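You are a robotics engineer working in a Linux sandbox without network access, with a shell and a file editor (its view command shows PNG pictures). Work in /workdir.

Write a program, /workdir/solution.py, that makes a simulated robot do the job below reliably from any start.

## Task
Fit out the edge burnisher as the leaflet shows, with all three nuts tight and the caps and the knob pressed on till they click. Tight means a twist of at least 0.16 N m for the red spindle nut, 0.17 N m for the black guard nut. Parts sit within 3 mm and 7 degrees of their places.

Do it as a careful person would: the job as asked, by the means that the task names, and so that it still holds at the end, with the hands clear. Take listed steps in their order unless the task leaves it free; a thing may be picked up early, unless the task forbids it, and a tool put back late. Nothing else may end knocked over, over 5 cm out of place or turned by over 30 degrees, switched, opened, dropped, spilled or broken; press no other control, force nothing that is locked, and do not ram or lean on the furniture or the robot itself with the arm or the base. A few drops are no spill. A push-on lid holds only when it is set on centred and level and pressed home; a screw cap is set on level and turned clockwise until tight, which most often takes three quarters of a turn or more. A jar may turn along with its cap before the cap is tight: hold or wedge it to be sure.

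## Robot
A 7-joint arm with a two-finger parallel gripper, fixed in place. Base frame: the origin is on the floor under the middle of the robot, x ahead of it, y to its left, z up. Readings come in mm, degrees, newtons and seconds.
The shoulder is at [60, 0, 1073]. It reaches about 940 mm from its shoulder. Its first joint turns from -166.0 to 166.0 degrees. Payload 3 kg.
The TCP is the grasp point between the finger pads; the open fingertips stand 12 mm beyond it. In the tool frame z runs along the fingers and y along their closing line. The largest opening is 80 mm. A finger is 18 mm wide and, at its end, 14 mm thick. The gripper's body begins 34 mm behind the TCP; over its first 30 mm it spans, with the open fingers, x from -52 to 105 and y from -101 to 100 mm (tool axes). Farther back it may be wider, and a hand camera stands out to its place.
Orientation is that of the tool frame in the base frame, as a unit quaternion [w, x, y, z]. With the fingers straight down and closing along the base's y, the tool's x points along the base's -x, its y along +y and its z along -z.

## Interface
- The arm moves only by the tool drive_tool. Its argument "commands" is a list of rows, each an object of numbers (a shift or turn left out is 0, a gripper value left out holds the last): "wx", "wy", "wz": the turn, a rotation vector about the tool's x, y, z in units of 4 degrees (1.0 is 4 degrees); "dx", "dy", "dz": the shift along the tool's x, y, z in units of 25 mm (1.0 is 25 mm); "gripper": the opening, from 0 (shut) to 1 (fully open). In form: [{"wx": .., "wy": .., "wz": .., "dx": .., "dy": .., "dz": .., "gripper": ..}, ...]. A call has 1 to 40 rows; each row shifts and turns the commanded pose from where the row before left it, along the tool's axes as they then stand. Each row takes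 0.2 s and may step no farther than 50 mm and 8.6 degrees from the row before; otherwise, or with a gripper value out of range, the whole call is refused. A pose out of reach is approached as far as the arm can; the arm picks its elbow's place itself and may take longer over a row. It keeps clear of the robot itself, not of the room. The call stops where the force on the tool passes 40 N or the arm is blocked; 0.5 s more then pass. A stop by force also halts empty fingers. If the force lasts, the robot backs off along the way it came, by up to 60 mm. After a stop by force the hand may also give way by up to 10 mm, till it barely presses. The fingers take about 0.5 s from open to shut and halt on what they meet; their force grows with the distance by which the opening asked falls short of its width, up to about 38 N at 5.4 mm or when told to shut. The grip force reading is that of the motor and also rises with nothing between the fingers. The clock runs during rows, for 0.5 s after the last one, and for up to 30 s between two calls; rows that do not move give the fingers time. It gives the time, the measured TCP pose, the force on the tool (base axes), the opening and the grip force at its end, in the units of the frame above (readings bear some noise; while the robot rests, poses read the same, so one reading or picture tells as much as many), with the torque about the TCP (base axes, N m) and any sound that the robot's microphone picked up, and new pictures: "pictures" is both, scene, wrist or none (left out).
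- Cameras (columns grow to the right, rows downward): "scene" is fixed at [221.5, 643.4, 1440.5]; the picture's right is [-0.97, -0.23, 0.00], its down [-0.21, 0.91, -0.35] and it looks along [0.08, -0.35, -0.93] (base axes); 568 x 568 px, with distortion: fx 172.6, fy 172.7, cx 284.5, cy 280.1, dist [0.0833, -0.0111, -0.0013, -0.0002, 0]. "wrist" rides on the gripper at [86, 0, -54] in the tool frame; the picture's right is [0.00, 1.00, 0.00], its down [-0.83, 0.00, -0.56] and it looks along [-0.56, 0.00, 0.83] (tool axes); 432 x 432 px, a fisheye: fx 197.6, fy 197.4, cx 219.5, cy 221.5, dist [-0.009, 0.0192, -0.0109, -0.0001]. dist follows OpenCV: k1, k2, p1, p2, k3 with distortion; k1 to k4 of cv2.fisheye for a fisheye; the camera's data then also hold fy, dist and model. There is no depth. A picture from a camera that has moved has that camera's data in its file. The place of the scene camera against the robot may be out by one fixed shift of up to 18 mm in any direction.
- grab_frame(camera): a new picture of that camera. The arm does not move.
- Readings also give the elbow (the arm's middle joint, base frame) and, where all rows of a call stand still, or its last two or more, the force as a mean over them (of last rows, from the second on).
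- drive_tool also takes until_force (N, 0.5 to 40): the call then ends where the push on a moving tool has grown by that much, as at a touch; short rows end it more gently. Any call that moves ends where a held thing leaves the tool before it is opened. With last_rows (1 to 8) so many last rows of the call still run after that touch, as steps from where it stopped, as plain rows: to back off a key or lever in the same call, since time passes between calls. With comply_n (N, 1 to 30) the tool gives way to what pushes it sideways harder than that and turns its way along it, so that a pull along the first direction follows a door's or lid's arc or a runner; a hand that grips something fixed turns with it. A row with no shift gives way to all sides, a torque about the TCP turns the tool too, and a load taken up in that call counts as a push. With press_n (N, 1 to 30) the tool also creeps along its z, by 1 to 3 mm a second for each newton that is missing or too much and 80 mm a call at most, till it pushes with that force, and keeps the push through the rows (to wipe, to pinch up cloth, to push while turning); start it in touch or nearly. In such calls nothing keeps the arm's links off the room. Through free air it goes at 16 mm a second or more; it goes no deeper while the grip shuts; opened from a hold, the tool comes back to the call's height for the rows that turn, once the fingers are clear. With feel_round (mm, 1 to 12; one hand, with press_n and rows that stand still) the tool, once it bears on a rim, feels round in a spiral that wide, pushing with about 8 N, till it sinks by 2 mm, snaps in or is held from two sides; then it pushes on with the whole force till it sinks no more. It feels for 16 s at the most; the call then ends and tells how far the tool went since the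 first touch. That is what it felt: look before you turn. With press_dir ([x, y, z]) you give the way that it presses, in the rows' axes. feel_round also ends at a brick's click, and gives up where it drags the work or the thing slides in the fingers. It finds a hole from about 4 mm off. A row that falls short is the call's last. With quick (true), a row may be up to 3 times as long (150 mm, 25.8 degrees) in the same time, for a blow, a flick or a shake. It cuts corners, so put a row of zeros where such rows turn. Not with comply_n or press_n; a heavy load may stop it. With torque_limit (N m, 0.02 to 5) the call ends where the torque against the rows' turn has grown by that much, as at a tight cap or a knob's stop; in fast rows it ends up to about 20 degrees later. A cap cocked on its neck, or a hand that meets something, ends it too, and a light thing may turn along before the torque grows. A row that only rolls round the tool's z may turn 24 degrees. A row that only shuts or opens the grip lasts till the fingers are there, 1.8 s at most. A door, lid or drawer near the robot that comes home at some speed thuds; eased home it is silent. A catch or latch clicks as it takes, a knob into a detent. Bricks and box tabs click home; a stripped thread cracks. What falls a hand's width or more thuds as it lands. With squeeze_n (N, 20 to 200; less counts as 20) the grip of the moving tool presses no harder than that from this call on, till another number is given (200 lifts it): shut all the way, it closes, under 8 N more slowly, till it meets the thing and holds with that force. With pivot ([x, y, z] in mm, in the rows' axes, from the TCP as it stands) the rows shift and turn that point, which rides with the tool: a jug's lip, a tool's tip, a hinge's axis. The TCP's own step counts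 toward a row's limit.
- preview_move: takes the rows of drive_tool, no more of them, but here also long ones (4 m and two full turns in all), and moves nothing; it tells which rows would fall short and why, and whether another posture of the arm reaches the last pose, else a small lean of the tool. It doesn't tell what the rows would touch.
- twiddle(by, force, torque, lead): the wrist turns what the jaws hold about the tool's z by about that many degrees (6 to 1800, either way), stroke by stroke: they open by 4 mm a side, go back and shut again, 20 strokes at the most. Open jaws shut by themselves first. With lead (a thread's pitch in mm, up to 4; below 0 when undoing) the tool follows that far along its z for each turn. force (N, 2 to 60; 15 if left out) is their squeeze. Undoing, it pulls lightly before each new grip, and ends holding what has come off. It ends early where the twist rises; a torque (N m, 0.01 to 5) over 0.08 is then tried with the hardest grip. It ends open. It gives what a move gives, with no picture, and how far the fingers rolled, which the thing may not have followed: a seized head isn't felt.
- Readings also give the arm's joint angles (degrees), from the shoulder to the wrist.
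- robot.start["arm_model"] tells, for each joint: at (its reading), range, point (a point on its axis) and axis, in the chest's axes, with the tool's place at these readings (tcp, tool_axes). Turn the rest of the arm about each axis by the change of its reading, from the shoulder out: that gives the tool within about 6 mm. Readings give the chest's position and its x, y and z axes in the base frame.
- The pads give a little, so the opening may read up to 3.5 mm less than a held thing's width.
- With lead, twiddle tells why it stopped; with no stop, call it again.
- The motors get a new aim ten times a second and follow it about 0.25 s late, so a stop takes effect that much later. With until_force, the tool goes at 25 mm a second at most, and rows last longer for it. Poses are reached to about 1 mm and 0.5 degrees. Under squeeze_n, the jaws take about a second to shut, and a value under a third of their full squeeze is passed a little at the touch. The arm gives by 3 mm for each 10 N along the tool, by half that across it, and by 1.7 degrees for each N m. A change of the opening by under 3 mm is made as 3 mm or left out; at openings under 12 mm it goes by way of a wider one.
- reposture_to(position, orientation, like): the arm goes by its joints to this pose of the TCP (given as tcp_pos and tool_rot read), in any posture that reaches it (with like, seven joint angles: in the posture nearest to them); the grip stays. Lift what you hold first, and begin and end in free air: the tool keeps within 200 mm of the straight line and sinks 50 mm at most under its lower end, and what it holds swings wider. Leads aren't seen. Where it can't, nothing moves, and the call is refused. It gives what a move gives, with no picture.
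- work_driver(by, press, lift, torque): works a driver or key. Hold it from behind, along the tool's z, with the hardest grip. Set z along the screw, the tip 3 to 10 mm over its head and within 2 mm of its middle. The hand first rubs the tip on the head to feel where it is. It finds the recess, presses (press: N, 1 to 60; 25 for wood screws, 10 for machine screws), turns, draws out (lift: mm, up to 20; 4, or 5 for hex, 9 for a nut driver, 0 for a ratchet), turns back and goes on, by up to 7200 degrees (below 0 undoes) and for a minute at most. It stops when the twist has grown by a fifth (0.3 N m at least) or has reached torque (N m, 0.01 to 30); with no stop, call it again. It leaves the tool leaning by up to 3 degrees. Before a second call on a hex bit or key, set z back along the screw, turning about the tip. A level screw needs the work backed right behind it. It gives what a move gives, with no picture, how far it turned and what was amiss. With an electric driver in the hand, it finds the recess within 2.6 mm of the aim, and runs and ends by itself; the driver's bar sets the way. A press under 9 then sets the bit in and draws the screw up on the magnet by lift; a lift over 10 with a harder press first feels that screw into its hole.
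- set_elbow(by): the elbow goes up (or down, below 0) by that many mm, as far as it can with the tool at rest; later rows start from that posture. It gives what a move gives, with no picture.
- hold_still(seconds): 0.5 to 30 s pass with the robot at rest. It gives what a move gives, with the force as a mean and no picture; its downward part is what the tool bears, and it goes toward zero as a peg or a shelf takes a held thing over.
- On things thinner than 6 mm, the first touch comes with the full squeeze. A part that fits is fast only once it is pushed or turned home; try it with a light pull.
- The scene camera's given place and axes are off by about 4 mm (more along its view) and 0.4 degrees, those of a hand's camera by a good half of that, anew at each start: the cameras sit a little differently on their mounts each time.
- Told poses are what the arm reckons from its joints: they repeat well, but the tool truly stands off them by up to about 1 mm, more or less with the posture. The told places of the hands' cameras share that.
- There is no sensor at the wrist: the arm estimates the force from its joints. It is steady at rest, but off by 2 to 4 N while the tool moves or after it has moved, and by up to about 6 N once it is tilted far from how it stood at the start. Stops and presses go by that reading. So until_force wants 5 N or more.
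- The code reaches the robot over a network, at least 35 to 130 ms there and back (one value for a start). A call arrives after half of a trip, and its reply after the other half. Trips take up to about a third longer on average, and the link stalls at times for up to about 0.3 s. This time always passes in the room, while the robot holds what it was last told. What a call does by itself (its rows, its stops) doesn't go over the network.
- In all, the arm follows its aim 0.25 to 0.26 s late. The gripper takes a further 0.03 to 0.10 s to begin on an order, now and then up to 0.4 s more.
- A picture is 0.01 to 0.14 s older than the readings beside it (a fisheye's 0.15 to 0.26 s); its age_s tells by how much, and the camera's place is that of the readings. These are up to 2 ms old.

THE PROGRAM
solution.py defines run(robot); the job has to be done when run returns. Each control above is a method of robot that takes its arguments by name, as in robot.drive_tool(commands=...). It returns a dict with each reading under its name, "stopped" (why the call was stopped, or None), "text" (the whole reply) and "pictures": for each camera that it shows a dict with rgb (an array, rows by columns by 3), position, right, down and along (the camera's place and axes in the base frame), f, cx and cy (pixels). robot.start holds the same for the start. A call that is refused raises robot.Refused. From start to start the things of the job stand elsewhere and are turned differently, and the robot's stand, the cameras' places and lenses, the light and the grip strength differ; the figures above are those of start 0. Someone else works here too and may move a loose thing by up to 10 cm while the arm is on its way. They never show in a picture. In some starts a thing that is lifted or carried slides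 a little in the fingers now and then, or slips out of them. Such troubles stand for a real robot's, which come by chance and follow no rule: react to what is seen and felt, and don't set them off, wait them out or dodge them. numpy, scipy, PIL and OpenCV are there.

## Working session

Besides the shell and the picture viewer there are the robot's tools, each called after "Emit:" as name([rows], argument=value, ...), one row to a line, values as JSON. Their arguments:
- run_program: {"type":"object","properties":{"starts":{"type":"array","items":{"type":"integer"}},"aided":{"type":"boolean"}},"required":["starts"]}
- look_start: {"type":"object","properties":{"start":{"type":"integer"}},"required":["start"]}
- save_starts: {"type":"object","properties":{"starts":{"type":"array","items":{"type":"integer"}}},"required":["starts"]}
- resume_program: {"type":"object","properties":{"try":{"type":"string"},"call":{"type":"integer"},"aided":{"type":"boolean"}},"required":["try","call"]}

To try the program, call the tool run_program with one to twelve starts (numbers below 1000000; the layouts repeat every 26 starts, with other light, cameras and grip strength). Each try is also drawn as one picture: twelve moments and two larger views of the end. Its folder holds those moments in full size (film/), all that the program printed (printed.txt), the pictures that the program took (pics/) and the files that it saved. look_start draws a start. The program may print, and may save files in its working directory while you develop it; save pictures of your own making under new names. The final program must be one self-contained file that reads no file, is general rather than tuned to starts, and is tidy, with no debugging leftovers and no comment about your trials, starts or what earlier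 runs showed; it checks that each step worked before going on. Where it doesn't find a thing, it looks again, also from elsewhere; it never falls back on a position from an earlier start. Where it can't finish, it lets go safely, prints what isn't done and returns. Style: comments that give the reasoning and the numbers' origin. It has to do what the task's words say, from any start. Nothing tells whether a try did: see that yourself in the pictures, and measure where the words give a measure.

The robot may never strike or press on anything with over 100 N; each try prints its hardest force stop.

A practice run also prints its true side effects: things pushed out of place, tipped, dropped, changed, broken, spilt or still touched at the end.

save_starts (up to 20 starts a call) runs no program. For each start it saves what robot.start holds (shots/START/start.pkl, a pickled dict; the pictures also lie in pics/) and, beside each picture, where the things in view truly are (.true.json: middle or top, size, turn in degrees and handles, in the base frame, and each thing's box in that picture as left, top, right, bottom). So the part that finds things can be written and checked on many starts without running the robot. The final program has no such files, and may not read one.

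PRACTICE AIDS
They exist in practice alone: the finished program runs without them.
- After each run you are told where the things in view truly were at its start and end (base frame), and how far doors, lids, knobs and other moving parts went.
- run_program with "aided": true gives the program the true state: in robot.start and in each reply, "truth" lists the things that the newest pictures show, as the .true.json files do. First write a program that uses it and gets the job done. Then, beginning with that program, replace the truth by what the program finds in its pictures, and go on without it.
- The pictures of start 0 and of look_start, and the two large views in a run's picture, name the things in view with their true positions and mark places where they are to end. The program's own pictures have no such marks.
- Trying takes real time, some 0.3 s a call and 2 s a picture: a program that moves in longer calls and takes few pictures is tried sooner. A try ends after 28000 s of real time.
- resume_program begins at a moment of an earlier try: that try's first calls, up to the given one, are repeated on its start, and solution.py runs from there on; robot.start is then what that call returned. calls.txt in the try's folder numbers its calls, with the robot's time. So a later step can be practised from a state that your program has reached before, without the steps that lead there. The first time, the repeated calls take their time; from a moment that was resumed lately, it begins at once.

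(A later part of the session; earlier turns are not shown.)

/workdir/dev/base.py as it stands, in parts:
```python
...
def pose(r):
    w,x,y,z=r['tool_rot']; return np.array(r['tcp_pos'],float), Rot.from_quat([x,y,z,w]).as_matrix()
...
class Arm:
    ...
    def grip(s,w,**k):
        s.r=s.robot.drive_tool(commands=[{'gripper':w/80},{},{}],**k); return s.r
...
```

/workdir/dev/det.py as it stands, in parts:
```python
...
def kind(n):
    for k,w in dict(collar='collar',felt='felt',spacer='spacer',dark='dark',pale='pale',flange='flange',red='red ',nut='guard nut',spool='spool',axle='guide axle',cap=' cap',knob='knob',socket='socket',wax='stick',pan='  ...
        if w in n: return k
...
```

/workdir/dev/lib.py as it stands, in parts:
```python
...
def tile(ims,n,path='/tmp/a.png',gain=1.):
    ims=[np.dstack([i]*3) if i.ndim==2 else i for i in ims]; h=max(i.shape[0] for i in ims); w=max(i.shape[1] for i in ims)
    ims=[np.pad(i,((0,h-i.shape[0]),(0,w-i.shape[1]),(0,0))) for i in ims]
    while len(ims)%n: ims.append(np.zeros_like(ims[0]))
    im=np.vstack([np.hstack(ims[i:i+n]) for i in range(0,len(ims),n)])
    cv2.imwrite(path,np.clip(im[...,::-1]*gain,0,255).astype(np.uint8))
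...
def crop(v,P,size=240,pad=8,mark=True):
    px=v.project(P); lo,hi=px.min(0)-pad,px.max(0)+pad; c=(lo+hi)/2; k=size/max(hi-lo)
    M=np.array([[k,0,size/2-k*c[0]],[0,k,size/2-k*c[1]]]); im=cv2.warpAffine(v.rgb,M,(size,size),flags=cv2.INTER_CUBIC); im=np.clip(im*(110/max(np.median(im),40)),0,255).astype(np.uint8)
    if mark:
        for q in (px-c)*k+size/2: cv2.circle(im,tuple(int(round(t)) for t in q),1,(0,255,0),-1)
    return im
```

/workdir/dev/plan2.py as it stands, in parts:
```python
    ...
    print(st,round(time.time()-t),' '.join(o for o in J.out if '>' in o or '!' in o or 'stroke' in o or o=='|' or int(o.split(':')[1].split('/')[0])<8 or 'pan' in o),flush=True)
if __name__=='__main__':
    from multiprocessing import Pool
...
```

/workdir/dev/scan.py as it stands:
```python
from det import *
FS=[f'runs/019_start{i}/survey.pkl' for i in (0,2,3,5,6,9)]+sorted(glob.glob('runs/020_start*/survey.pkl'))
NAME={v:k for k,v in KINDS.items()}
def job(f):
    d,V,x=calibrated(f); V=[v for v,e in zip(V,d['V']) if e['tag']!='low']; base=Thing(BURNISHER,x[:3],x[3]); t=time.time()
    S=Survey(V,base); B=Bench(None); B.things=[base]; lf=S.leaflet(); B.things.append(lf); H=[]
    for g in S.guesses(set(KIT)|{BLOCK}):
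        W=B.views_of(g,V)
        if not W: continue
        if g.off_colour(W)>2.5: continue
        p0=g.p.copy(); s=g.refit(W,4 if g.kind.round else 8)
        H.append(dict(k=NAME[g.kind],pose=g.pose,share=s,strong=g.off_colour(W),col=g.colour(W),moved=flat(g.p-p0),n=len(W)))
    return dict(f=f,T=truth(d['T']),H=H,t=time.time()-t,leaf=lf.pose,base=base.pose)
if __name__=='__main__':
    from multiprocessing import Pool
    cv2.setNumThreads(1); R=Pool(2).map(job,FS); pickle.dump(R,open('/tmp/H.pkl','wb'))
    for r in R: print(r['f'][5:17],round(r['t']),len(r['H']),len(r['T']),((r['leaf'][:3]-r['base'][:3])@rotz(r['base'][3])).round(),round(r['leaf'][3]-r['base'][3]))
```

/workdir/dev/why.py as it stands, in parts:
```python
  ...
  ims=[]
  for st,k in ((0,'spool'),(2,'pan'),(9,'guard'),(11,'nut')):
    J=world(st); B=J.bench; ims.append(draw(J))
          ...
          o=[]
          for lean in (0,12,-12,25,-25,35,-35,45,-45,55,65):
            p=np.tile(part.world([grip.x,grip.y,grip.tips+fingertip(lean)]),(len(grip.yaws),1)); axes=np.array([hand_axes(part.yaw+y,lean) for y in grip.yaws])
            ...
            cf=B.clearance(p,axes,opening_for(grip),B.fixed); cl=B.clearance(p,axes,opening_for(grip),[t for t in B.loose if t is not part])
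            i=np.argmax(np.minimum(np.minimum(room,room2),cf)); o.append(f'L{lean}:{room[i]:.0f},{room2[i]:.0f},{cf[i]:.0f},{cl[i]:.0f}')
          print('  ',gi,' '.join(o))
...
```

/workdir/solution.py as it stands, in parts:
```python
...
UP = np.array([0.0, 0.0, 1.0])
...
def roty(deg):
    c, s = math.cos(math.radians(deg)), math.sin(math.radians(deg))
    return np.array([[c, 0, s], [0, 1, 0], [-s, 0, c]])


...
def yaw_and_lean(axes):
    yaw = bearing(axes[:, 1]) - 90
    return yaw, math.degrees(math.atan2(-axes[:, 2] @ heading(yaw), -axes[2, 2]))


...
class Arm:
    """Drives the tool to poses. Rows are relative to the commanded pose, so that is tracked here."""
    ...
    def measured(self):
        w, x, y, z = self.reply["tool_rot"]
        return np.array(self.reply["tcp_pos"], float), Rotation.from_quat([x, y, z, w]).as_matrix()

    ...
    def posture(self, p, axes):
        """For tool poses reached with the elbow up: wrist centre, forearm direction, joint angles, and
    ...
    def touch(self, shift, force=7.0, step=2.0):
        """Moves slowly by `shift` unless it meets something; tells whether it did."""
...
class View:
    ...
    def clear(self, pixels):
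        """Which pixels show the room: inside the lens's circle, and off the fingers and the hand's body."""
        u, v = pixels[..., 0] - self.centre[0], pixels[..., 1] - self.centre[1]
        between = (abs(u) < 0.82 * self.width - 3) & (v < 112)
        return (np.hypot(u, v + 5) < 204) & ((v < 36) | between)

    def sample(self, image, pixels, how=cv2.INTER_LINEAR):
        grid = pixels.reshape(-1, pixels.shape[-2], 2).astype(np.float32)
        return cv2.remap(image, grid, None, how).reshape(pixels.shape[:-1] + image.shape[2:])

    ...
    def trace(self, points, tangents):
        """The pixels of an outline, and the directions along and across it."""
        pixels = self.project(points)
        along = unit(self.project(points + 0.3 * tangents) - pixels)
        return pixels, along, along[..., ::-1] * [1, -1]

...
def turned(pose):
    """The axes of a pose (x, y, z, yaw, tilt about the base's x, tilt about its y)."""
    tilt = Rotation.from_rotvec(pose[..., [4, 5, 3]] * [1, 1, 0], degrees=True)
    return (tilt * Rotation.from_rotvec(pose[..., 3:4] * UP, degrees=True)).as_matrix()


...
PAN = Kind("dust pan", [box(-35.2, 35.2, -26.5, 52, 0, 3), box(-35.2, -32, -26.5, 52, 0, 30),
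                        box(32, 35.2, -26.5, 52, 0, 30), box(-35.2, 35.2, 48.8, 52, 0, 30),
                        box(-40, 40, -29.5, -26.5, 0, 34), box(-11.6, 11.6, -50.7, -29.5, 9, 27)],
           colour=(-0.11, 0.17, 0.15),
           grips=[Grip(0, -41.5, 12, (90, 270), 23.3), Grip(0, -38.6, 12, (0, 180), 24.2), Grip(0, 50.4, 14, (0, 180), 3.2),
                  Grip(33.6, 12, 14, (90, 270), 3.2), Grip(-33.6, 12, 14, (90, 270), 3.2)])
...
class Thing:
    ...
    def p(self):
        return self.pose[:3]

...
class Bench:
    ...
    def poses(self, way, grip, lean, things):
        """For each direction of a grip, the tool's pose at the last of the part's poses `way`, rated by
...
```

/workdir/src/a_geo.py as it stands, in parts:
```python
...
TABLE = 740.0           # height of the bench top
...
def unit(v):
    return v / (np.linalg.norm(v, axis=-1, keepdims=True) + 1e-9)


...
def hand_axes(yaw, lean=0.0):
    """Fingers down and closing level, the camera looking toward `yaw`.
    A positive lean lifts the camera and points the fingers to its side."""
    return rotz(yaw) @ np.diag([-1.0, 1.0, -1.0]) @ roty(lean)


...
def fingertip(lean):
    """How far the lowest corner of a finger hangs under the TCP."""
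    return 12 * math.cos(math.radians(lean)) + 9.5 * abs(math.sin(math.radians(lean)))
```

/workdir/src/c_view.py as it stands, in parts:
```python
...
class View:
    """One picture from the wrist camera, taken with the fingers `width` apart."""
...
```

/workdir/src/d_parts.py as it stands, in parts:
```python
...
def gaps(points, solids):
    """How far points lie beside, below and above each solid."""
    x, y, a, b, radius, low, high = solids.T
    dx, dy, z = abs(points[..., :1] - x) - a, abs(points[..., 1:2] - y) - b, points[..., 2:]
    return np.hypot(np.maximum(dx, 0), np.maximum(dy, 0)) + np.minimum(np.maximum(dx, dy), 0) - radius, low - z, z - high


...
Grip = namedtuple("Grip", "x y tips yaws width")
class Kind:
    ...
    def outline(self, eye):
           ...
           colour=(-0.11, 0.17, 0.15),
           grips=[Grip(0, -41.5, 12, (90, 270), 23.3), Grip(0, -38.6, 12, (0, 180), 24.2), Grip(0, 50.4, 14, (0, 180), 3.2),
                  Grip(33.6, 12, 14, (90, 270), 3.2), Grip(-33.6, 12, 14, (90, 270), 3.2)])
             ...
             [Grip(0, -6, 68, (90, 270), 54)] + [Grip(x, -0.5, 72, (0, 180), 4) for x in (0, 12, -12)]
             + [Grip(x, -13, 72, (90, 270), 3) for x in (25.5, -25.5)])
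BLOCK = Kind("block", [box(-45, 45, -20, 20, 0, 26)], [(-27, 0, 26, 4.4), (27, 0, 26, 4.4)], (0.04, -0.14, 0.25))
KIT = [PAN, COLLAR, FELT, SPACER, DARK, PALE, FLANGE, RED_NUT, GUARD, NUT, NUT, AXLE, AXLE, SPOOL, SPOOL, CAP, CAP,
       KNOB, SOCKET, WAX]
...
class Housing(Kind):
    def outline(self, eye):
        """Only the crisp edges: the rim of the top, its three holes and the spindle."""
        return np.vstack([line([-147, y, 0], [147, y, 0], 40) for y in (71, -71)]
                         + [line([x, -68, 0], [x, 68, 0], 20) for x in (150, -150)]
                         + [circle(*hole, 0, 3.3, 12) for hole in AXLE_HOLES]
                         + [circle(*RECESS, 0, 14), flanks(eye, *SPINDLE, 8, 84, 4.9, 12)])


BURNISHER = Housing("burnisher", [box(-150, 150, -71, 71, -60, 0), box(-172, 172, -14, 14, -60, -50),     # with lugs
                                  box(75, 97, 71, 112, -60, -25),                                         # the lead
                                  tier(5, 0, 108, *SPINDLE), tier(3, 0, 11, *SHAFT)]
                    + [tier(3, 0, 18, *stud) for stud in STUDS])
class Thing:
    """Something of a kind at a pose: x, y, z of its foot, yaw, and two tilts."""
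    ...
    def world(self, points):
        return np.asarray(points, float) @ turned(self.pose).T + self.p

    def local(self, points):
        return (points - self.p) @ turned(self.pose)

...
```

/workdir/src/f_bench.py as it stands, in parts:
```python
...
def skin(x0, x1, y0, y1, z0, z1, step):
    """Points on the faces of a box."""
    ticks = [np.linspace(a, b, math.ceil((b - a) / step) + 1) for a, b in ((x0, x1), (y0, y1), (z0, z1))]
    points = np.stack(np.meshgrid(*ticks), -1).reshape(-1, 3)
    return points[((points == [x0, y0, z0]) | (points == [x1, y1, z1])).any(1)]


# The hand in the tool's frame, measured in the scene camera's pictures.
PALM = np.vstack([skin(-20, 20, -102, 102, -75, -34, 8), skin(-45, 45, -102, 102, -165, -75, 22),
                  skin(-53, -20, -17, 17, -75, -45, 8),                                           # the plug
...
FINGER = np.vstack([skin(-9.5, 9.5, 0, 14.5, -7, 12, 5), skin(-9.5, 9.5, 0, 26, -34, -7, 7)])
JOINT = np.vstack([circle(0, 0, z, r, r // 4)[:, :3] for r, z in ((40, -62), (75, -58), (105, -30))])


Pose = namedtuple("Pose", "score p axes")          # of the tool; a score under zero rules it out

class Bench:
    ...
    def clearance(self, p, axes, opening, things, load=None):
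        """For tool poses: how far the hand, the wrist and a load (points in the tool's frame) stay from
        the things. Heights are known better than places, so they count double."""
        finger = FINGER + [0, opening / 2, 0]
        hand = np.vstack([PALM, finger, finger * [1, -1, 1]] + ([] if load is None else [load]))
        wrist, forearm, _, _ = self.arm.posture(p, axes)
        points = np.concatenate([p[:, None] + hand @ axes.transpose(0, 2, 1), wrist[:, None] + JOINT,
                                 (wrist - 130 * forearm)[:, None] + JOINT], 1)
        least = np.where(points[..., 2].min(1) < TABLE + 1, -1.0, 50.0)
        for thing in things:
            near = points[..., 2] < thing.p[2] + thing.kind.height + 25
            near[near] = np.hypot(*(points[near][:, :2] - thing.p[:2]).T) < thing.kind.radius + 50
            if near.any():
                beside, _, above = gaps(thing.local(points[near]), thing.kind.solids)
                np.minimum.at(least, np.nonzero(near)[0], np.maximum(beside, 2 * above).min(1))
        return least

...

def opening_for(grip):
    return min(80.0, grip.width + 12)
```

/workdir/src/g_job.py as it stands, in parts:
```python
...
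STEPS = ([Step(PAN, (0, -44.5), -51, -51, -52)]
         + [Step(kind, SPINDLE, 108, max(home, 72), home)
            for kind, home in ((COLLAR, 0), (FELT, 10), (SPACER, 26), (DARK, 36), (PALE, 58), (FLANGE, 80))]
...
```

```bash
cd /workdir; cat > dev/pk.py <<'E'
from lib import *
BYNAME={k.name:k for k in KIT+[BURNISHER,BLOCK]}
def load(f):
    d=pickle.load(open(f,'rb')); v=View.__new__(View); v.__dict__.update({k:d[k] for k in ('rgb','width','p','axes','f','centre','k')}); v.d=d
    t=Thing(BYNAME[d['kind']],d['pose'][:3]); t.pose=d['pose'].copy(); return v,t
def show(f,size=240,pad=14):
    v,t=load(f); im=crop(v,t.world(t.kind.outline(t.local(v.p))[:,:3]),size,pad); cv2.putText(im,f.split('start')[1][:-4]+' '+v.d['tag'],(2,10),0,.4,(255,255,0)); return im
if __name__=='__main__':
    run=sys.argv[1]; tile([show(f'runs/{run}_start{a.split(":")[0]}/p{int(a.split(":")[1]):03d}.pkl',300) for a in sys.argv[2:]],4)
E
dev/py dev/pk.py 023 1:6 1:7 7:70 7:71 13:117 13:118 1:80 6:11; grep -A14 '== speed knob' runs/023_start6/log.txt | cut -c1-140; grep -B16 'does not go on' runs/023_start3/log.txt | cut -c1-140
```

```text
1636 c796  == speed knob
1642 c799 p114 look speed knob share 0.22 colour 0.24 moved [0.01 -1.53 0 0 0 0]
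1650 c804 p115 grip 0.20 z 740.49 w 27.30 lean 0 score 17.10 12.50
1652 c806 p116 held 0.20 [-0.47 0.22 -13.89 -120 -0.02 0.24] moved [-0.01 0.23 0.01 0 -0.02 0.01]
1657 c809 p117 check 0.25 moved [0.1 0.12 0.12 0 -0 0.02] w 27.30
1657 c809 p118 deck 0.31 [0.95 -0.54 -0.09] -0.01
1665 c816  aim [-0.35 0.44 13.69]
1666 c817  down True [0.38 0.59 9.3] F [-0.1 -0.9 1]
1666 c818  STOPPED drive_tool stopped in row 9: it sank and bears again, or is held from two sides; the commanded pose is now the measured o
1666 c818  TEXT tcp_pos: [442.1, 406.9, 815.7] | contact_force: [-0.3, -1.4, 1.7] | mean force: [0.04, -2.76, 6.04] | wrist_torque: [0.09, 0
1669 c818  felt [0.92 0.4 1.89] 
1669 c819  down False [0.91 0.6 1.79] F [-0.8 -2 4.4]
1672 c820  press 20 [0.91 0.74 -0.51] [] F [-4.5 -6.1 19.5]
1674 c821  press 30 [0.92 0.68 -0.61] [] F [-8.1 -9.8 32.1]
1677 c822  press 30 [0.92 0.68 -0.61] [] F [-7.5 -9.2 29.8]
1456 c673  felt [-0.34 0.97 43.14] 
1457 c674  down True [-0.2 1.09 43.34] F [-3.2 -0.8 2.5]
1461 c678 p100 check 0.43 moved [-0.08 0.45 -0.12 0 -0.03 0.03] w 14.90 ERR [-1.3 -0 0.8]
1461 c678 p101 deck 0.23 [-0.06 -0.28 -0.24] -0.01
1466 c682  aim [0.18 -0.04 49.69]
1468 c683  down True [-0.24 0.91 43.18] F [-1.4 -1.1 1.6]
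1468 c684  TEXT tcp_pos: [606.2, 25.3, 856.9] | contact_force: [-1.9, -1.7, 9.5] | mean force: [-2.28, -0.29, 8.08] | wrist_torque: [0.06, -
1485 c684  felt [0.2 0.55 42.98] 
1487 c685  down True [0.2 0.04 43.17] F [-1.3 -1.4 2.7]
1490 c689 p102 check 0.35 moved [0.05 0.32 0.02 0 -0.02 0.04] w 14.90 ERR [-1.4 0.3 1.1]
1490 c689 p103 deck 0.23 [-0.16 -0.06 -0.22] -0.01
1499 c696  aim [0.54 -0.51 49.77]
1501 c697  down True [0.34 -0.01 43.47] F [-2.6 0.3 0.9]
1501 c698  TEXT tcp_pos: [606.7, 26.0, 857.1] | contact_force: [-3.9, -0.3, 8.8] | mean force: [-3.19, 0.5, 7.63] | wrist_torque: [-0.07, -0
1518 c698  felt [-0.39 0.74 43.17] 
1519 c699  down True [-0.28 1.08 43.36] F [-3.5 0.2 3.2]
1520 c700  TROUBLE axle cap: the axle cap does not go on
```

View /tmp/a.png

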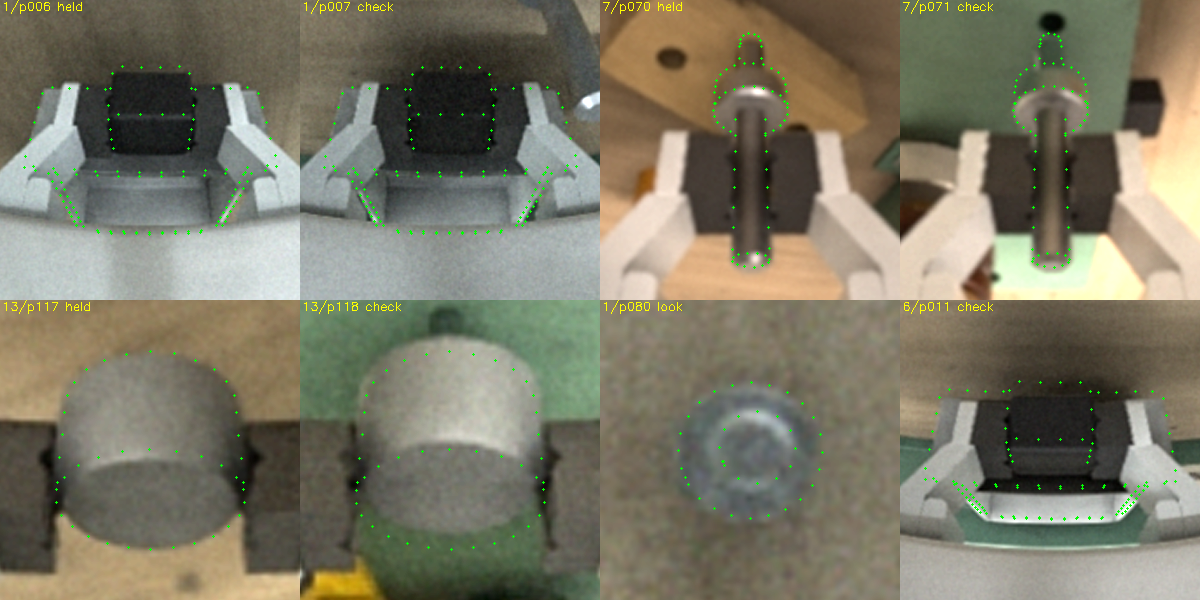

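```bash
cd /workdir; cat > dev/slid.py <<'E'
from pk import *
def contrast(views, outline, poses):
    axes, middle, score = turned(poses).transpose(0, 2, 1), len(poses) // 2, np.zeros(len(poses))
    for view in views:
        shape = outline(axes[0] @ (view.p - poses[0, :3]))
        pixels, _, across = view.trace(shape[:, :3] @ axes + poses[:, None, :3], shape[:, 3:] @ axes)
        slope = sum(view.sample(g, pixels) * across[..., [i]] for i, g in enumerate(view.gradients))
        score += np.sqrt(np.linalg.norm(slope, axis=-1)) @ view.clear(pixels[0])
    return score
def job(f):
    d=pickle.load(open(f,'rb'))
    if d['tag'] not in('check','carried'): return
    v,t=load(f); P=[];K=[]
    for dz in np.arange(0,12,0.5):
        for a in ([0] if t.kind is not PAN else sorted(range(-20,21,1),key=abs)):
            P.append(np.r_[roty(a)@t.p-dz*UP,t.pose[3],t.pose[4],t.pose[5]+a]); K.append((dz,a))
    s=contrast([v],t.kind.outline,np.array(P)); i=np.argmax(s)
    return f.split('start')[1][:-4],t.kind.name,K[i],s[i]/s[0]
if __name__=='__main__':
    from multiprocessing import Pool
    R=[r for r in Pool(2).map(job,sorted(glob.glob('runs/02[13]_start*/p*.pkl'))) if r]
    print(len(R))
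    for r in R:
        if r[2][0]>0.6 or abs(r[2][1])>1: print(r[0],r[1],float(r[2][0]),r[2][1],round(r[3],2))
E
dev/py dev/slid.py
cat > /tmp/t_exp.py <<'E'

def run(robot):
    arm = Arm(robot); p, axes = arm.p, arm.axes; w, f, q, room = arm.posture(p, axes)
    print(p, np.round(yaw_and_lean(axes)), 'q', robot.start['joint angles'], room, robot.start['contact_force'], robot.start['stopped'])
    cv2.imwrite('wrist.png', robot.grab_frame(camera='wrist')['pictures']['wrist']['rgb'][..., ::-1])
    for i in range(4):
        if arm.p[2] > 757: print(arm.touch(-min(5, arm.p[2] - 754) * UP, 7, 5), arm.measured()[0], arm.reply['contact_force'])
E
cat src/[a-s]_*.py /tmp/t_exp.py > solution.py
```

```text
241
2/p015 dust pan 4.0 20 1.15
1/p007 dust pan 2.5 -20 1.07
1/p008 dust pan 3.5 18 1.6
1/p013 dust pan 4.0 18 1.43
1/p017 dust pan 0.5 -20 1.26
10/p003 dust pan 0.0 -3 1.15
10/p072 guide axle 11.0 0 1.19
10/p078 guide axle 11.5 0 1.24
13/p013 dust pan 0.5 -7 1.02
13/p060 guard 1.0 0 1.0
13/p088 guide axle 10.5 0 1.12
13/p118 speed knob 3.0 0 2.31
13/p119 speed knob 3.0 0 1.51
3/p007 dust pan 0.0 -3 1.04
3/p026 spacer 1.0 0 1.09
3/p080 guide axle 11.0 0 1.28
4/p007 dust pan 5.0 18 1.35
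4/p008 dust pan 4.5 19 1.41
4/p012 dust pan 4.0 18 1.47
5/p003 dust pan 0.0 -3 1.03
5/p080 guide axle 8.5 0 1.05
6/p007 speed knob 2.0 0 1.66
6/p011 dust pan 0.0 17 2.11
6/p012 dust pan 0.5 15 2.08
6/p016 dust pan 3.0 19 1.12
6/p033 spacer 1.0 0 1.01
7/p003 dust pan 0.5 2 1.26
7/p071 guide axle 9.5 0 1.44
7/p076 guide axle 11.5 0 1.4
7/p082 guide axle 9.5 0 1.28
7/p112 speed knob 1.0 0 1.02
8/p011 dust pan 3.0 20 1.18
8/p126 wax stick 9.5 0 1.03
9/p007 dust pan 4.0 20 1.19
```

Emit:
resume_program(try="023_start9", call=97, aided=true)

```text
start 9: the program ran to its end; ended at 175 s after 5 calls; force stops 0; side effects: none; picture: runs/025_start9/film.png
truly, at the start (base frame, mm): steel drive collar middle [394.0, 513.0, 745.0], turned -89.0 degrees; white felt wheel middle [159.0, 605.0, 748.0], turned 149.0 degrees; brass wheel spacer middle [303.0, 368.0, 745.0], turned -59.0 degrees; dark wide-groove wheel middle [313.0, 466.0, 751.0], turned -38.0 degrees; pale three-groove wheel middle [209.0, 433.0, 751.0], turned -38.0 degrees; black top flange middle [216.0, 519.0, 744.0], turned -93.0 degrees; grey dust pan middle [553.0, 573.0, 757.0], turned 112.0 degrees; yellow guard middle [939.0, 93.0, 786.0], turned 49.0 degrees; steel guide axle middle [490.0, 282.0, 773.0], turned 158.0 degrees; white guide spool middle [857.0, -28.0, 756.0], turned -89.0 degrees; steel guide axle middle [809.0, 61.0, 773.0], turned -2.0 degrees; white guide spool middle [770.0, 354.0, 756.0], turned 121.0 degrees; brass wax socket middle [618.0, 114.0, 758.0], turned 72.0 degrees; orange wax stick middle [838.0, 92.0, 766.0], turned 8.0 degrees; red spindle nut middle [359.0, 610.0, 747.0], turned -9.0 degrees; black guard nut middle [799.0, 245.0,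 747.0], turned 161.0 degrees
truly, at the end (base frame, mm): steel drive collar middle [404.0, 569.0, 745.0], turned -92.0 degrees; white felt wheel middle [159.0, 605.0, 748.0], turned 149.0 degrees; brass wheel spacer middle [303.0, 368.0, 745.0], turned -59.0 degrees; dark wide-groove wheel middle [313.0, 466.0, 751.0], turned -38.0 degrees; pale three-groove wheel middle [209.0, 433.0, 751.0], turned -38.0 degrees; black top flange middle [216.0, 519.0, 744.0], turned -93.0 degrees; grey dust pan middle [534.0, 323.0, 765.0], turned -45.0 degrees; yellow guard middle [939.0, 93.0, 786.0], turned 49.0 degrees; steel guide axle middle [383.0, 341.0, 773.0], turned -164.0 degrees; white guide spool middle [857.0, -28.0, 756.0], turned -89.0 degrees; steel guide axle middle [809.0, 61.0, 773.0], turned -2.0 degrees; white guide spool middle [770.0, 354.0, 756.0], turned 121.0 degrees; brass wax socket middle [618.0, 114.0, 758.0], turned 72.0 degrees; orange wax stick middle [838.0, 92.0, 766.0], turned 8.0 degrees; red spindle nut middle [359.0, 610.0, 747.0], turned -9.0 degrees; grey speed knob middle [683.0, -4.0, 748.0], turned -110.0 degrees
[393.2 513.5 761.8] [-15.  -0.] q [67.3, 40.2, -9.9, 111.1, 12.7, 29.5, 63.6] 41.0 [-0.4, 0.6, 0.7] stopped in row 18: the force on the tool changed by as much as was asked; the commanded pose now lies on the row's line, as far along as the tool got
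True [393.1 513.5 761.8] [-0.3, 0.6, 0.4]
True [393.  513.4 761.8] [-0.4, 1.0, 1.1]
True [392.9 513.5 761.7] [1.5, 0.6, -0.8]
True [393.  513.5 761. ] [1.2, 0.9, -0.3]
```

Emit:
resume_program(try="023_start9", call=294, aided=true)

```text
start 9: the program ran to its end; ended at 619 s after 5 calls; force stops 0; side effects: eb guard is still touched; picture: runs/026_start9/film.png
truly, at the start (base frame, mm): steel drive collar middle [394.0, 513.0, 745.0], turned -89.0 degrees; white felt wheel middle [159.0, 605.0, 748.0], turned 149.0 degrees; brass wheel spacer middle [303.0, 368.0, 745.0], turned -59.0 degrees; dark wide-groove wheel middle [313.0, 466.0, 751.0], turned -38.0 degrees; pale three-groove wheel middle [209.0, 433.0, 751.0], turned -38.0 degrees; black top flange middle [216.0, 519.0, 744.0], turned -93.0 degrees; grey dust pan middle [553.0, 573.0, 757.0], turned 112.0 degrees; yellow guard middle [939.0, 93.0, 786.0], turned 49.0 degrees; steel guide axle middle [490.0, 282.0, 773.0], turned 158.0 degrees; white guide spool middle [857.0, -28.0, 756.0], turned -89.0 degrees; steel guide axle middle [809.0, 61.0, 773.0], turned -2.0 degrees; white guide spool middle [770.0, 354.0, 756.0], turned 121.0 degrees; brass wax socket middle [618.0, 114.0, 758.0], turned 72.0 degrees; orange wax stick middle [838.0, 92.0, 766.0], turned 8.0 degrees; red spindle nut middle [359.0, 610.0, 747.0], turned -9.0 degrees; black guard nut middle [799.0, 245.0, 747.0], turned 161.0 degrees
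truly, at the end (base frame, mm): grey dust pan middle [534.0, 323.0, 765.0], turned -45.0 degrees; yellow guard middle [938.0, 93.0, 786.0], turned 49.0 degrees; steel guide axle middle [383.0, 341.0, 773.0], turned -164.0 degrees; white guide spool middle [857.0, -28.0, 756.0], turned -89.0 degrees; steel guide axle middle [809.0, 61.0, 773.0], turned -2.0 degrees; brass wax socket middle [618.0, 114.0, 758.0], turned 72.0 degrees; orange wax stick middle [838.0, 92.0, 766.0], turned 8.0 degrees; blue axle cap middle [913.0, -53.0, 746.0], turned -63.0 degrees; grey speed knob middle [683.0, -4.0, 748.0], turned -110.0 degrees; axle block middle [750.0, 163.0, 753.0], turned -45.0 degrees
[932.3  65.7 833.3] [-221.   45.] q [6.1, 75.0, 4.9, 42.5, -57.9, 43.3, -95.8] 4.415172076930503 [2.5, 1.9, 2.6] stopped in row 6: the force on the tool changed by as much as was asked; the commanded pose now lies on the row's line, as far along as the tool got
True [932.   65.8 833.1] [2.1, 1.5, 1.8]
True [932.2  65.6 833.1] [2.3, -0.8, 1.5]
True [931.8  65.7 833.3] [2.5, 2.2, 3.4]
False [932.2  65.7 832.8] [2.4, -0.4, 8.4]
```

```bash
cd /workdir; cat > dev/slid2.py <<'E'
from slid import *
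def job(fs):
    out=[]; ref=None
    for f in fs:
        d=pickle.load(open(f,'rb'))
        if d['tag']=='held': ref=load(f)
        if d['tag'] not in('check','carried') or ref[1].kind is PAN: continue
        v,_=load(f); t=ref[1]; Z=np.arange(0,12,0.5); P=t.pose-Z[:,None]*np.eye(6)[2]
        a,b=(contrast([w],t.kind.outline,P) for w in (ref[0],v)); g=b/b[0]-np.maximum(1,a/a[0]); i=np.argmax(g)
        if g[i]>0.08: out.append((f.split('start')[1][:-4],t.kind.name,float(Z[i]),round(float(g[i]),2)))
    return out
if __name__=='__main__':
    for r in sorted(glob.glob('runs/02[13]_start*')):
        o=job(sorted(glob.glob(r+'/p*.pkl')))
        if o: print(o)
E
dev/py dev/slid2.py; cat > dev/stat.py <<'E'
import glob,sys,re,collections,numpy as np
tag=sys.argv[2]; D=collections.defaultdict(list)
for f in sorted(glob.glob(f'/workdir/runs/{sys.argv[1]}_start*/log.txt')):
    for l in open(f):
        if ' == ' in l: k=l.split('== ')[1].strip()
        if f' {tag} ' in l:
            w=re.findall(r'-?\d+\.?\d*',l.split(f' {tag} ')[1]); D[k].append([float(w[int(i)]) for i in sys.argv[3:]])
for k,v in D.items(): v=np.array(v); print(k,len(v),*[np.percentile(c,[0,50,100]).round(2) for c in v.T])
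E
mv dev/stat.py dev/lstat.py; python3 dev/lstat.py '02[13]' height 0 1
```

```text
[('2/p003', 'spacer', 0.5, 0.14)]
[('1/p034', 'spacer', 0.5, 0.1)]
[('10/p072', 'guide axle', 11.5, 0.23), ('10/p078', 'guide axle', 11.5, 0.24)]
[('13/p036', 'dark wheel', 0.5, 0.11), ('13/p088', 'guide axle', 10.5, 0.16), ('13/p118', 'speed knob', 3.0, 1.4), ('13/p119', 'speed knob', 3.0, 0.51)]
[('3/p020', 'felt wheel', 0.5, 0.13), ('3/p080', 'guide axle', 11.5, 0.13)]
[('5/p080', 'guide axle', 8.5, 0.17), ('5/p104', 'axle cap', 0.5, 0.09)]
[('7/p071', 'guide axle', 9.5, 0.4), ('7/p076', 'guide axle', 11.5, 0.4), ('7/p082', 'guide axle', 11.0, 0.38)]
[('8/p106', 'axle cap', 0.5, 0.13)]
[('9/p025', 'spacer', 0.5, 0.08)]
drive collar 11 [-2.7  -2.53 -0.29] [0.22 0.37 0.57]
felt wheel 11 [-0.84  0.43  1.18] [0.53 0.68 0.75]
spacer 11 [-0.64  0.69  1.71] [0.45 0.64 0.77]
dark wheel 11 [-1.93 -1.09 -0.41] [0.44 0.52 0.62]
pale wheel 11 [-1.35 -0.51  1.  ] [0.37 0.51 0.75]
top flange 11 [-1.25 -0.74 -0.37] [0.43 0.55 0.73]
spindle nut 11 [-0.54 -0.03  0.91] [0.46 0.56 0.67]
guard 10 [0.03 0.43 1.22] [0.36 0.43 0.58]
guard nut 20 [-2.4   0.55  3.39] [0.35 0.51 0.62]
guide axle 20 [-1.98 -0.05  8.52] [0.19 0.32 0.51]
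guide spool 20 [-0.22  0.4   1.29] [0.35 0.48 0.62]
axle cap 20 [0.45 1.51 2.25] [0.42 0.59 0.74]
speed knob 10 [-1.12 -0.81  1.79] [0.07 0.12 0.17]
wax socket 10 [-0.5   0.56  2.78] [0.33 0.43 0.51]
wax stick 10 [-1.8  -0.33  0.48] [0.22 0.38 0.43]
```

```bash
cd /workdir; python3 - <<'E'
p='src/f_bench.py'; s=open(p).read()
old=s[s.index("JOINT = np.vstack"):s.index("Pose = namedtuple")]
s=s.replace(old,'''JOINT = np.array([[-62, 40], [-58, 75], [-30, 105]])    # the underside of a joint as level discs: height and radius

''')
old=s[s.index("        points = np.concatenate([p[:, None] + hand"):s.index("def opening_for")]
new='''        points = np.concatenate([p[:, None] + hand @ axes.transpose(0, 2, 1)]
                                + [joint[:, None] + JOINT[:, :1] * UP for joint in (wrist, wrist - 130 * forearm)], 1)
        radii = np.r_[np.zeros(len(hand)), JOINT[:, 1], JOINT[:, 1]]
        least = np.where(points[..., 2].min(1) < TABLE + 1, -1.0, 50.0)
        for thing in things:
            i, j = np.nonzero(points[..., 2] < thing.p[2] + thing.kind.height + 25)
            near = np.hypot(*(points[i, j, :2] - thing.p[:2]).T) < thing.kind.radius + radii[j] + 50
            if near.any():
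                beside, _, above = gaps(thing.local(points[i[near], j[near]]), thing.kind.solids)
                np.minimum.at(least, i[near], np.maximum(beside - radii[j[near], None], 2 * above).min(1))
        return least

    def poses(self, way, grip, lean, things):
        """For each direction of a grip, the tool's pose at the last of the part's poses `way`, rated by
        the worst of them: 3 mm of clearance are needed and 14 are plenty, and likewise some spare reach."""
        scores = []
        for part in way:
            p = np.tile(part.world([grip.x, grip.y, grip.tips + fingertip(lean)]), (len(grip.yaws), 1))
            axes = np.array([hand_axes(part.yaw + yaw, lean) for yaw in grip.yaws])
            room = np.min([self.arm.posture(q, axes)[3] for q in (p, p * [1, 1, 0] + 960 * UP)], 0)
            clear, ok = np.zeros(len(p)), room > 2
            if ok.any():
                clear[ok] = self.clearance(p[ok], axes[ok], opening_for(grip), things)
                clear[ok] *= self.clearance(p[ok], axes[ok], opening_for(grip), [part]) > 2
            scores.append(np.where(clear > 3, np.minimum(clear, 14) + 0.15 * np.minimum(room, 30), -1))
        return [Pose(*pose) for pose in zip(np.min(scores, 0), p, axes)]


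'''
s=s.replace(old,new)
s=s.replace("skin(-45, 45, -102, 102, -165, -75, 22)","skin(-45, 45, -102, 102, -165, -75, 15)")
open(p,'w').write(s)
p='src/d_parts.py'; s=open(p).read()
s=s.replace("[Grip(x, -13, 72, (90, 270), 3) for x in (25.5, -25.5)]","[Grip(x, y, 72, (90, 270), 3) for x in (25.5, -25.5) for y in (-15, -21)]")
open(p,'w').write(s)
p='src/g_job.py'; s=open(p).read()
s=s.replace("max(home, 72)","max(home, 67)")
open(p,'w').write(s)
E
dev/py dev/plan2.py | sed 's/stroke//g'
```

```text
0 13 | dark:17/L12>aside knob:18>aside pan:18>aside pan:18 (16, -25) (15, 30) !!!spool the hand cannot get at the guide spool
2 21 red:9>aside | !!!pan the hand cannot get at the dust pan spacer:6 flange:7 (23, 35) (23, 35) cap:6/L25
3 17 | spool:16>aside pan:15 (23, 35) nut:7/L-25 (23, 30)
5 16 | pan:16 axle:18>aside (23, 30) (23, 30)
6 14 | spool:18>aside knob:15/L12>aside pan:13/L35>aside pan:17 (23, 35) (23, 35)
9 15 | axle:18>aside pan:18>aside pan:18 !!!guard the hand cannot get at the guard (21, 25) (23, 30) cap:7/L25
1 14 | knob:16>aside pan:17 (22, 35) (23, 35)
10 11 | pan:18 guard:10/L45>aside (17, -25) (14, 25)
11 16 | collar:17>aside spool:17>aside pan:17 flange:7/L12 (23, 30) !!!nut the hand cannot get at the guard nut (23, 30)
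12 15 | socket:18>aside pan:14 !!!red the hand cannot get at the spindle nut (17, -25) (21, 25)
13 16 | collar:11>aside red:18>aside pan:16 guard:12/L35>aside (17, -25) (14, 25)
14 14 | dark:15>aside red:18>aside pan:14/L35>aside pan:18 flange:7/L12 (22, 35) (16, 25)
4 11 | collar:16/L12>aside pan:16 (23, 35) (23, 35)
15 14 | spool:16>aside cap:15/L-12>aside pan:16 guard:15/L-25>aside (23, 35) (23, 35)
7 12 | pan:18 (23, 30) (22, 30)
8 15 | spool:16>aside axle:18>aside pan:16 (23, 35) (23, 35)
```

```bash
cd /workdir; python3 - <<'E'
p='src/f_bench.py'; s=open(p).read()
old=s[s.index("JOINT = np.array"):s.index("Pose = namedtuple")]
s=s.replace(old,'''# The forearm and wrist as balls of one radius: across along the wrist's hinge, and back from its centre.
BALL, FOREARM = 56.0, np.array([[across, back] for across in (-74, -37, 0, 37, 74) for back in (0, 60, 120, 180)])

''')
old=s[s.index("        points = np.concatenate([p[:, None] + hand"):s.index("    def poses(")]
new='''        hinge = unit(np.cross(p - wrist, axes[..., 2]))
        points = np.concatenate([p[:, None] + np.vstack([hand, -185 * UP, -245 * UP]) @ axes.transpose(0, 2, 1),
                                 wrist[:, None] + FOREARM @ np.stack([hinge, -forearm], 1)], 1)
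        radii = np.where(np.arange(points.shape[1]) < len(hand), 0, BALL)
        least = np.where((points[..., 2] - radii).min(1) < TABLE + 1, -1.0, 50.0)
        for thing in things:
            i, j = np.nonzero(points[..., 2] - radii < thing.p[2] + thing.kind.height + 25)
            near = np.hypot(*(points[i, j, :2] - thing.p[:2]).T) < thing.kind.radius + radii[j] + 50
            if near.any():
                i, j = i[near], j[near]
                beside, _, above = gaps(thing.local(points[i, j]), thing.kind.solids)
                gap = np.where(radii[j, None], np.hypot(beside.clip(0), above.clip(0)) - BALL, np.maximum(beside, 2 * above))
                np.minimum.at(least, i, gap.min(1))
        return least

'''
s=s.replace(old,new); open(p,'w').write(s)
p='src/d_parts.py'; s=open(p).read()
s=s.replace("Grip(0, -41.5, 12, (90, 270), 23.3)","Grip(0, -44, 12, (90, 270), 23.3)")
open(p,'w').write(s)
p='dev/why.py'; s=open(p).read()
s=s.replace("((0,'spool'),(2,'pan'),(9,'guard'),(11,'nut'))","[(int(a.split(':')[0]),a.split(':')[1]) for a in sys.argv[1:]]")
s=s.replace("i=np.argmax(np.minimum(np.minimum(room,room2),cf));","own=B.clearance(p,axes,opening_for(grip),[part]); i=np.argmax(np.minimum(np.minimum(room,room2),cf));").replace("{cl[i]:.0f}')","{cl[i]:.0f},{own[i]:.0f}')")
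s=s.replace("(0,12,-12,25,-25,35,-35,45,-45,55,65)","(0,12,-12,25,-25,35,45,55)")
open(p,'w').write(s)
E
dev/py dev/plan2.py | sed 's/stroke//g' | grep '!!!'; dev/py dev/why.py 9:guard 0:spool 12:red | cut -c1-200
```

```text
9 16 | axle:18>aside pan:18>aside pan:18 !!!guard the hand cannot get at the guard (21, 25) (23, 30) cap:7/L25
9 guard r 883 local [448.  79. -60.] leaf [ 461. -197.    0.] yaw 43
   0 L0:-84,-88,50,50,6 L12:-57,-58,50,50,6 L-12:-57,-58,50,50,6 L25:-33,-30,50,50,6 L-25:-33,-30,50,50,6 L35:-20,-12,50,50,6 L45:-10,1,50,50,6 L55:-4,8,50,41,6
   1 L0:-80,-84,50,50,6 L12:-51,-53,50,50,6 L-12:-51,-53,50,50,6 L25:-26,-23,50,50,6 L-25:-26,-23,50,50,6 L35:-11,-7,50,50,6 L45:-1,5,50,50,6 L55:3,16,50,49,2
   2 L0:-89,-93,50,50,2 L12:-60,-61,50,50,0 L-12:-60,-61,50,50,0 L25:-34,-31,50,50,-1 L-25:-34,-31,50,50,-1 L35:-19,-12,50,50,-0 L45:-9,1,50,50,0 L55:-4,10,50,49,-1
   3 L0:-71,-76,50,50,2 L12:-43,-44,50,50,1 L-12:-43,-44,50,50,1 L25:-17,-15,50,50,0 L-25:-17,-15,50,50,0 L35:-3,-3,50,50,0 L45:5,9,50,50,0 L55:9,22,50,49,-0
   4 L0:-108,-113,50,50,3 L12:-82,-83,50,50,2 L-12:-82,-83,50,50,2 L25:-58,-55,50,50,1 L-25:-58,-55,50,50,1 L35:-44,-38,50,50,1 L45:-34,-24,50,50,-0 L55:-29,-14,50,50,-0
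   5 L0:-113,-117,50,50,6 L12:-86,-87,50,50,6 L-12:-86,-87,50,50,6 L25:-62,-59,50,50,6 L-25:-62,-59,50,50,6 L35:-48,-42,50,50,3 L45:-38,-27,50,50,2 L55:-33,-18,50,50,-0
   6 L0:-72,-76,50,50,3 L12:-44,-45,50,50,2 L-12:-44,-45,50,50,2 L25:-19,-17,50,50,1 L-25:-19,-17,50,50,1 L35:-6,1,50,50,1 L45:2,14,50,50,-0 L55:7,20,50,35,-0
   7 L0:-76,-80,50,50,6 L12:-48,-50,50,50,6 L-12:-48,-50,50,50,6 L25:-23,-20,50,50,6 L-25:-23,-20,50,50,6 L35:-9,-2,50,50,3 L45:-0,10,50,50,2 L55:3,18,50,35,-0
0 spool r 822 local [-18. 164. -60.] leaf [-42. -78.   0.] yaw -91
   0 L0:-24,-23,0,50,6 L12:9,14,8,50,6 L-12:1,5,-3,50,6 L25:18,29,-6,50,6 L-25:18,29,-6,50,6 L35:25,44,-11,50,6 L45:28,51,-19,50,6 L55:-26,-4,-25,27,6
0 spool r 591 local [ 193. -102.  -60.] leaf [ 191. -324.    0.] yaw -70
   0 L0:33,33,28,35,6 L12:45,37,38,29,6 L-12:48,52,36,33,6 L25:57,41,41,32,6 L-25:53,50,42,24,6 L35:56,45,41,17,6 L45:56,50,40,4,6 L55:58,50,40,-2,6
12 red r 760 local [-79. 118. -60.] leaf [-101.  -71.    0.] yaw -92
   0 L0:36,38,4,50,6 L12:-2,-3,-3,48,6 L-12:-0,-1,-12,50,6 L25:-16,-15,-19,37,6 L-25:-19,-15,-19,37,6 L35:-22,-16,-28,37,6 L45:-18,-5,-32,35,6 L55:-35,-15,-38,-1,-1
```

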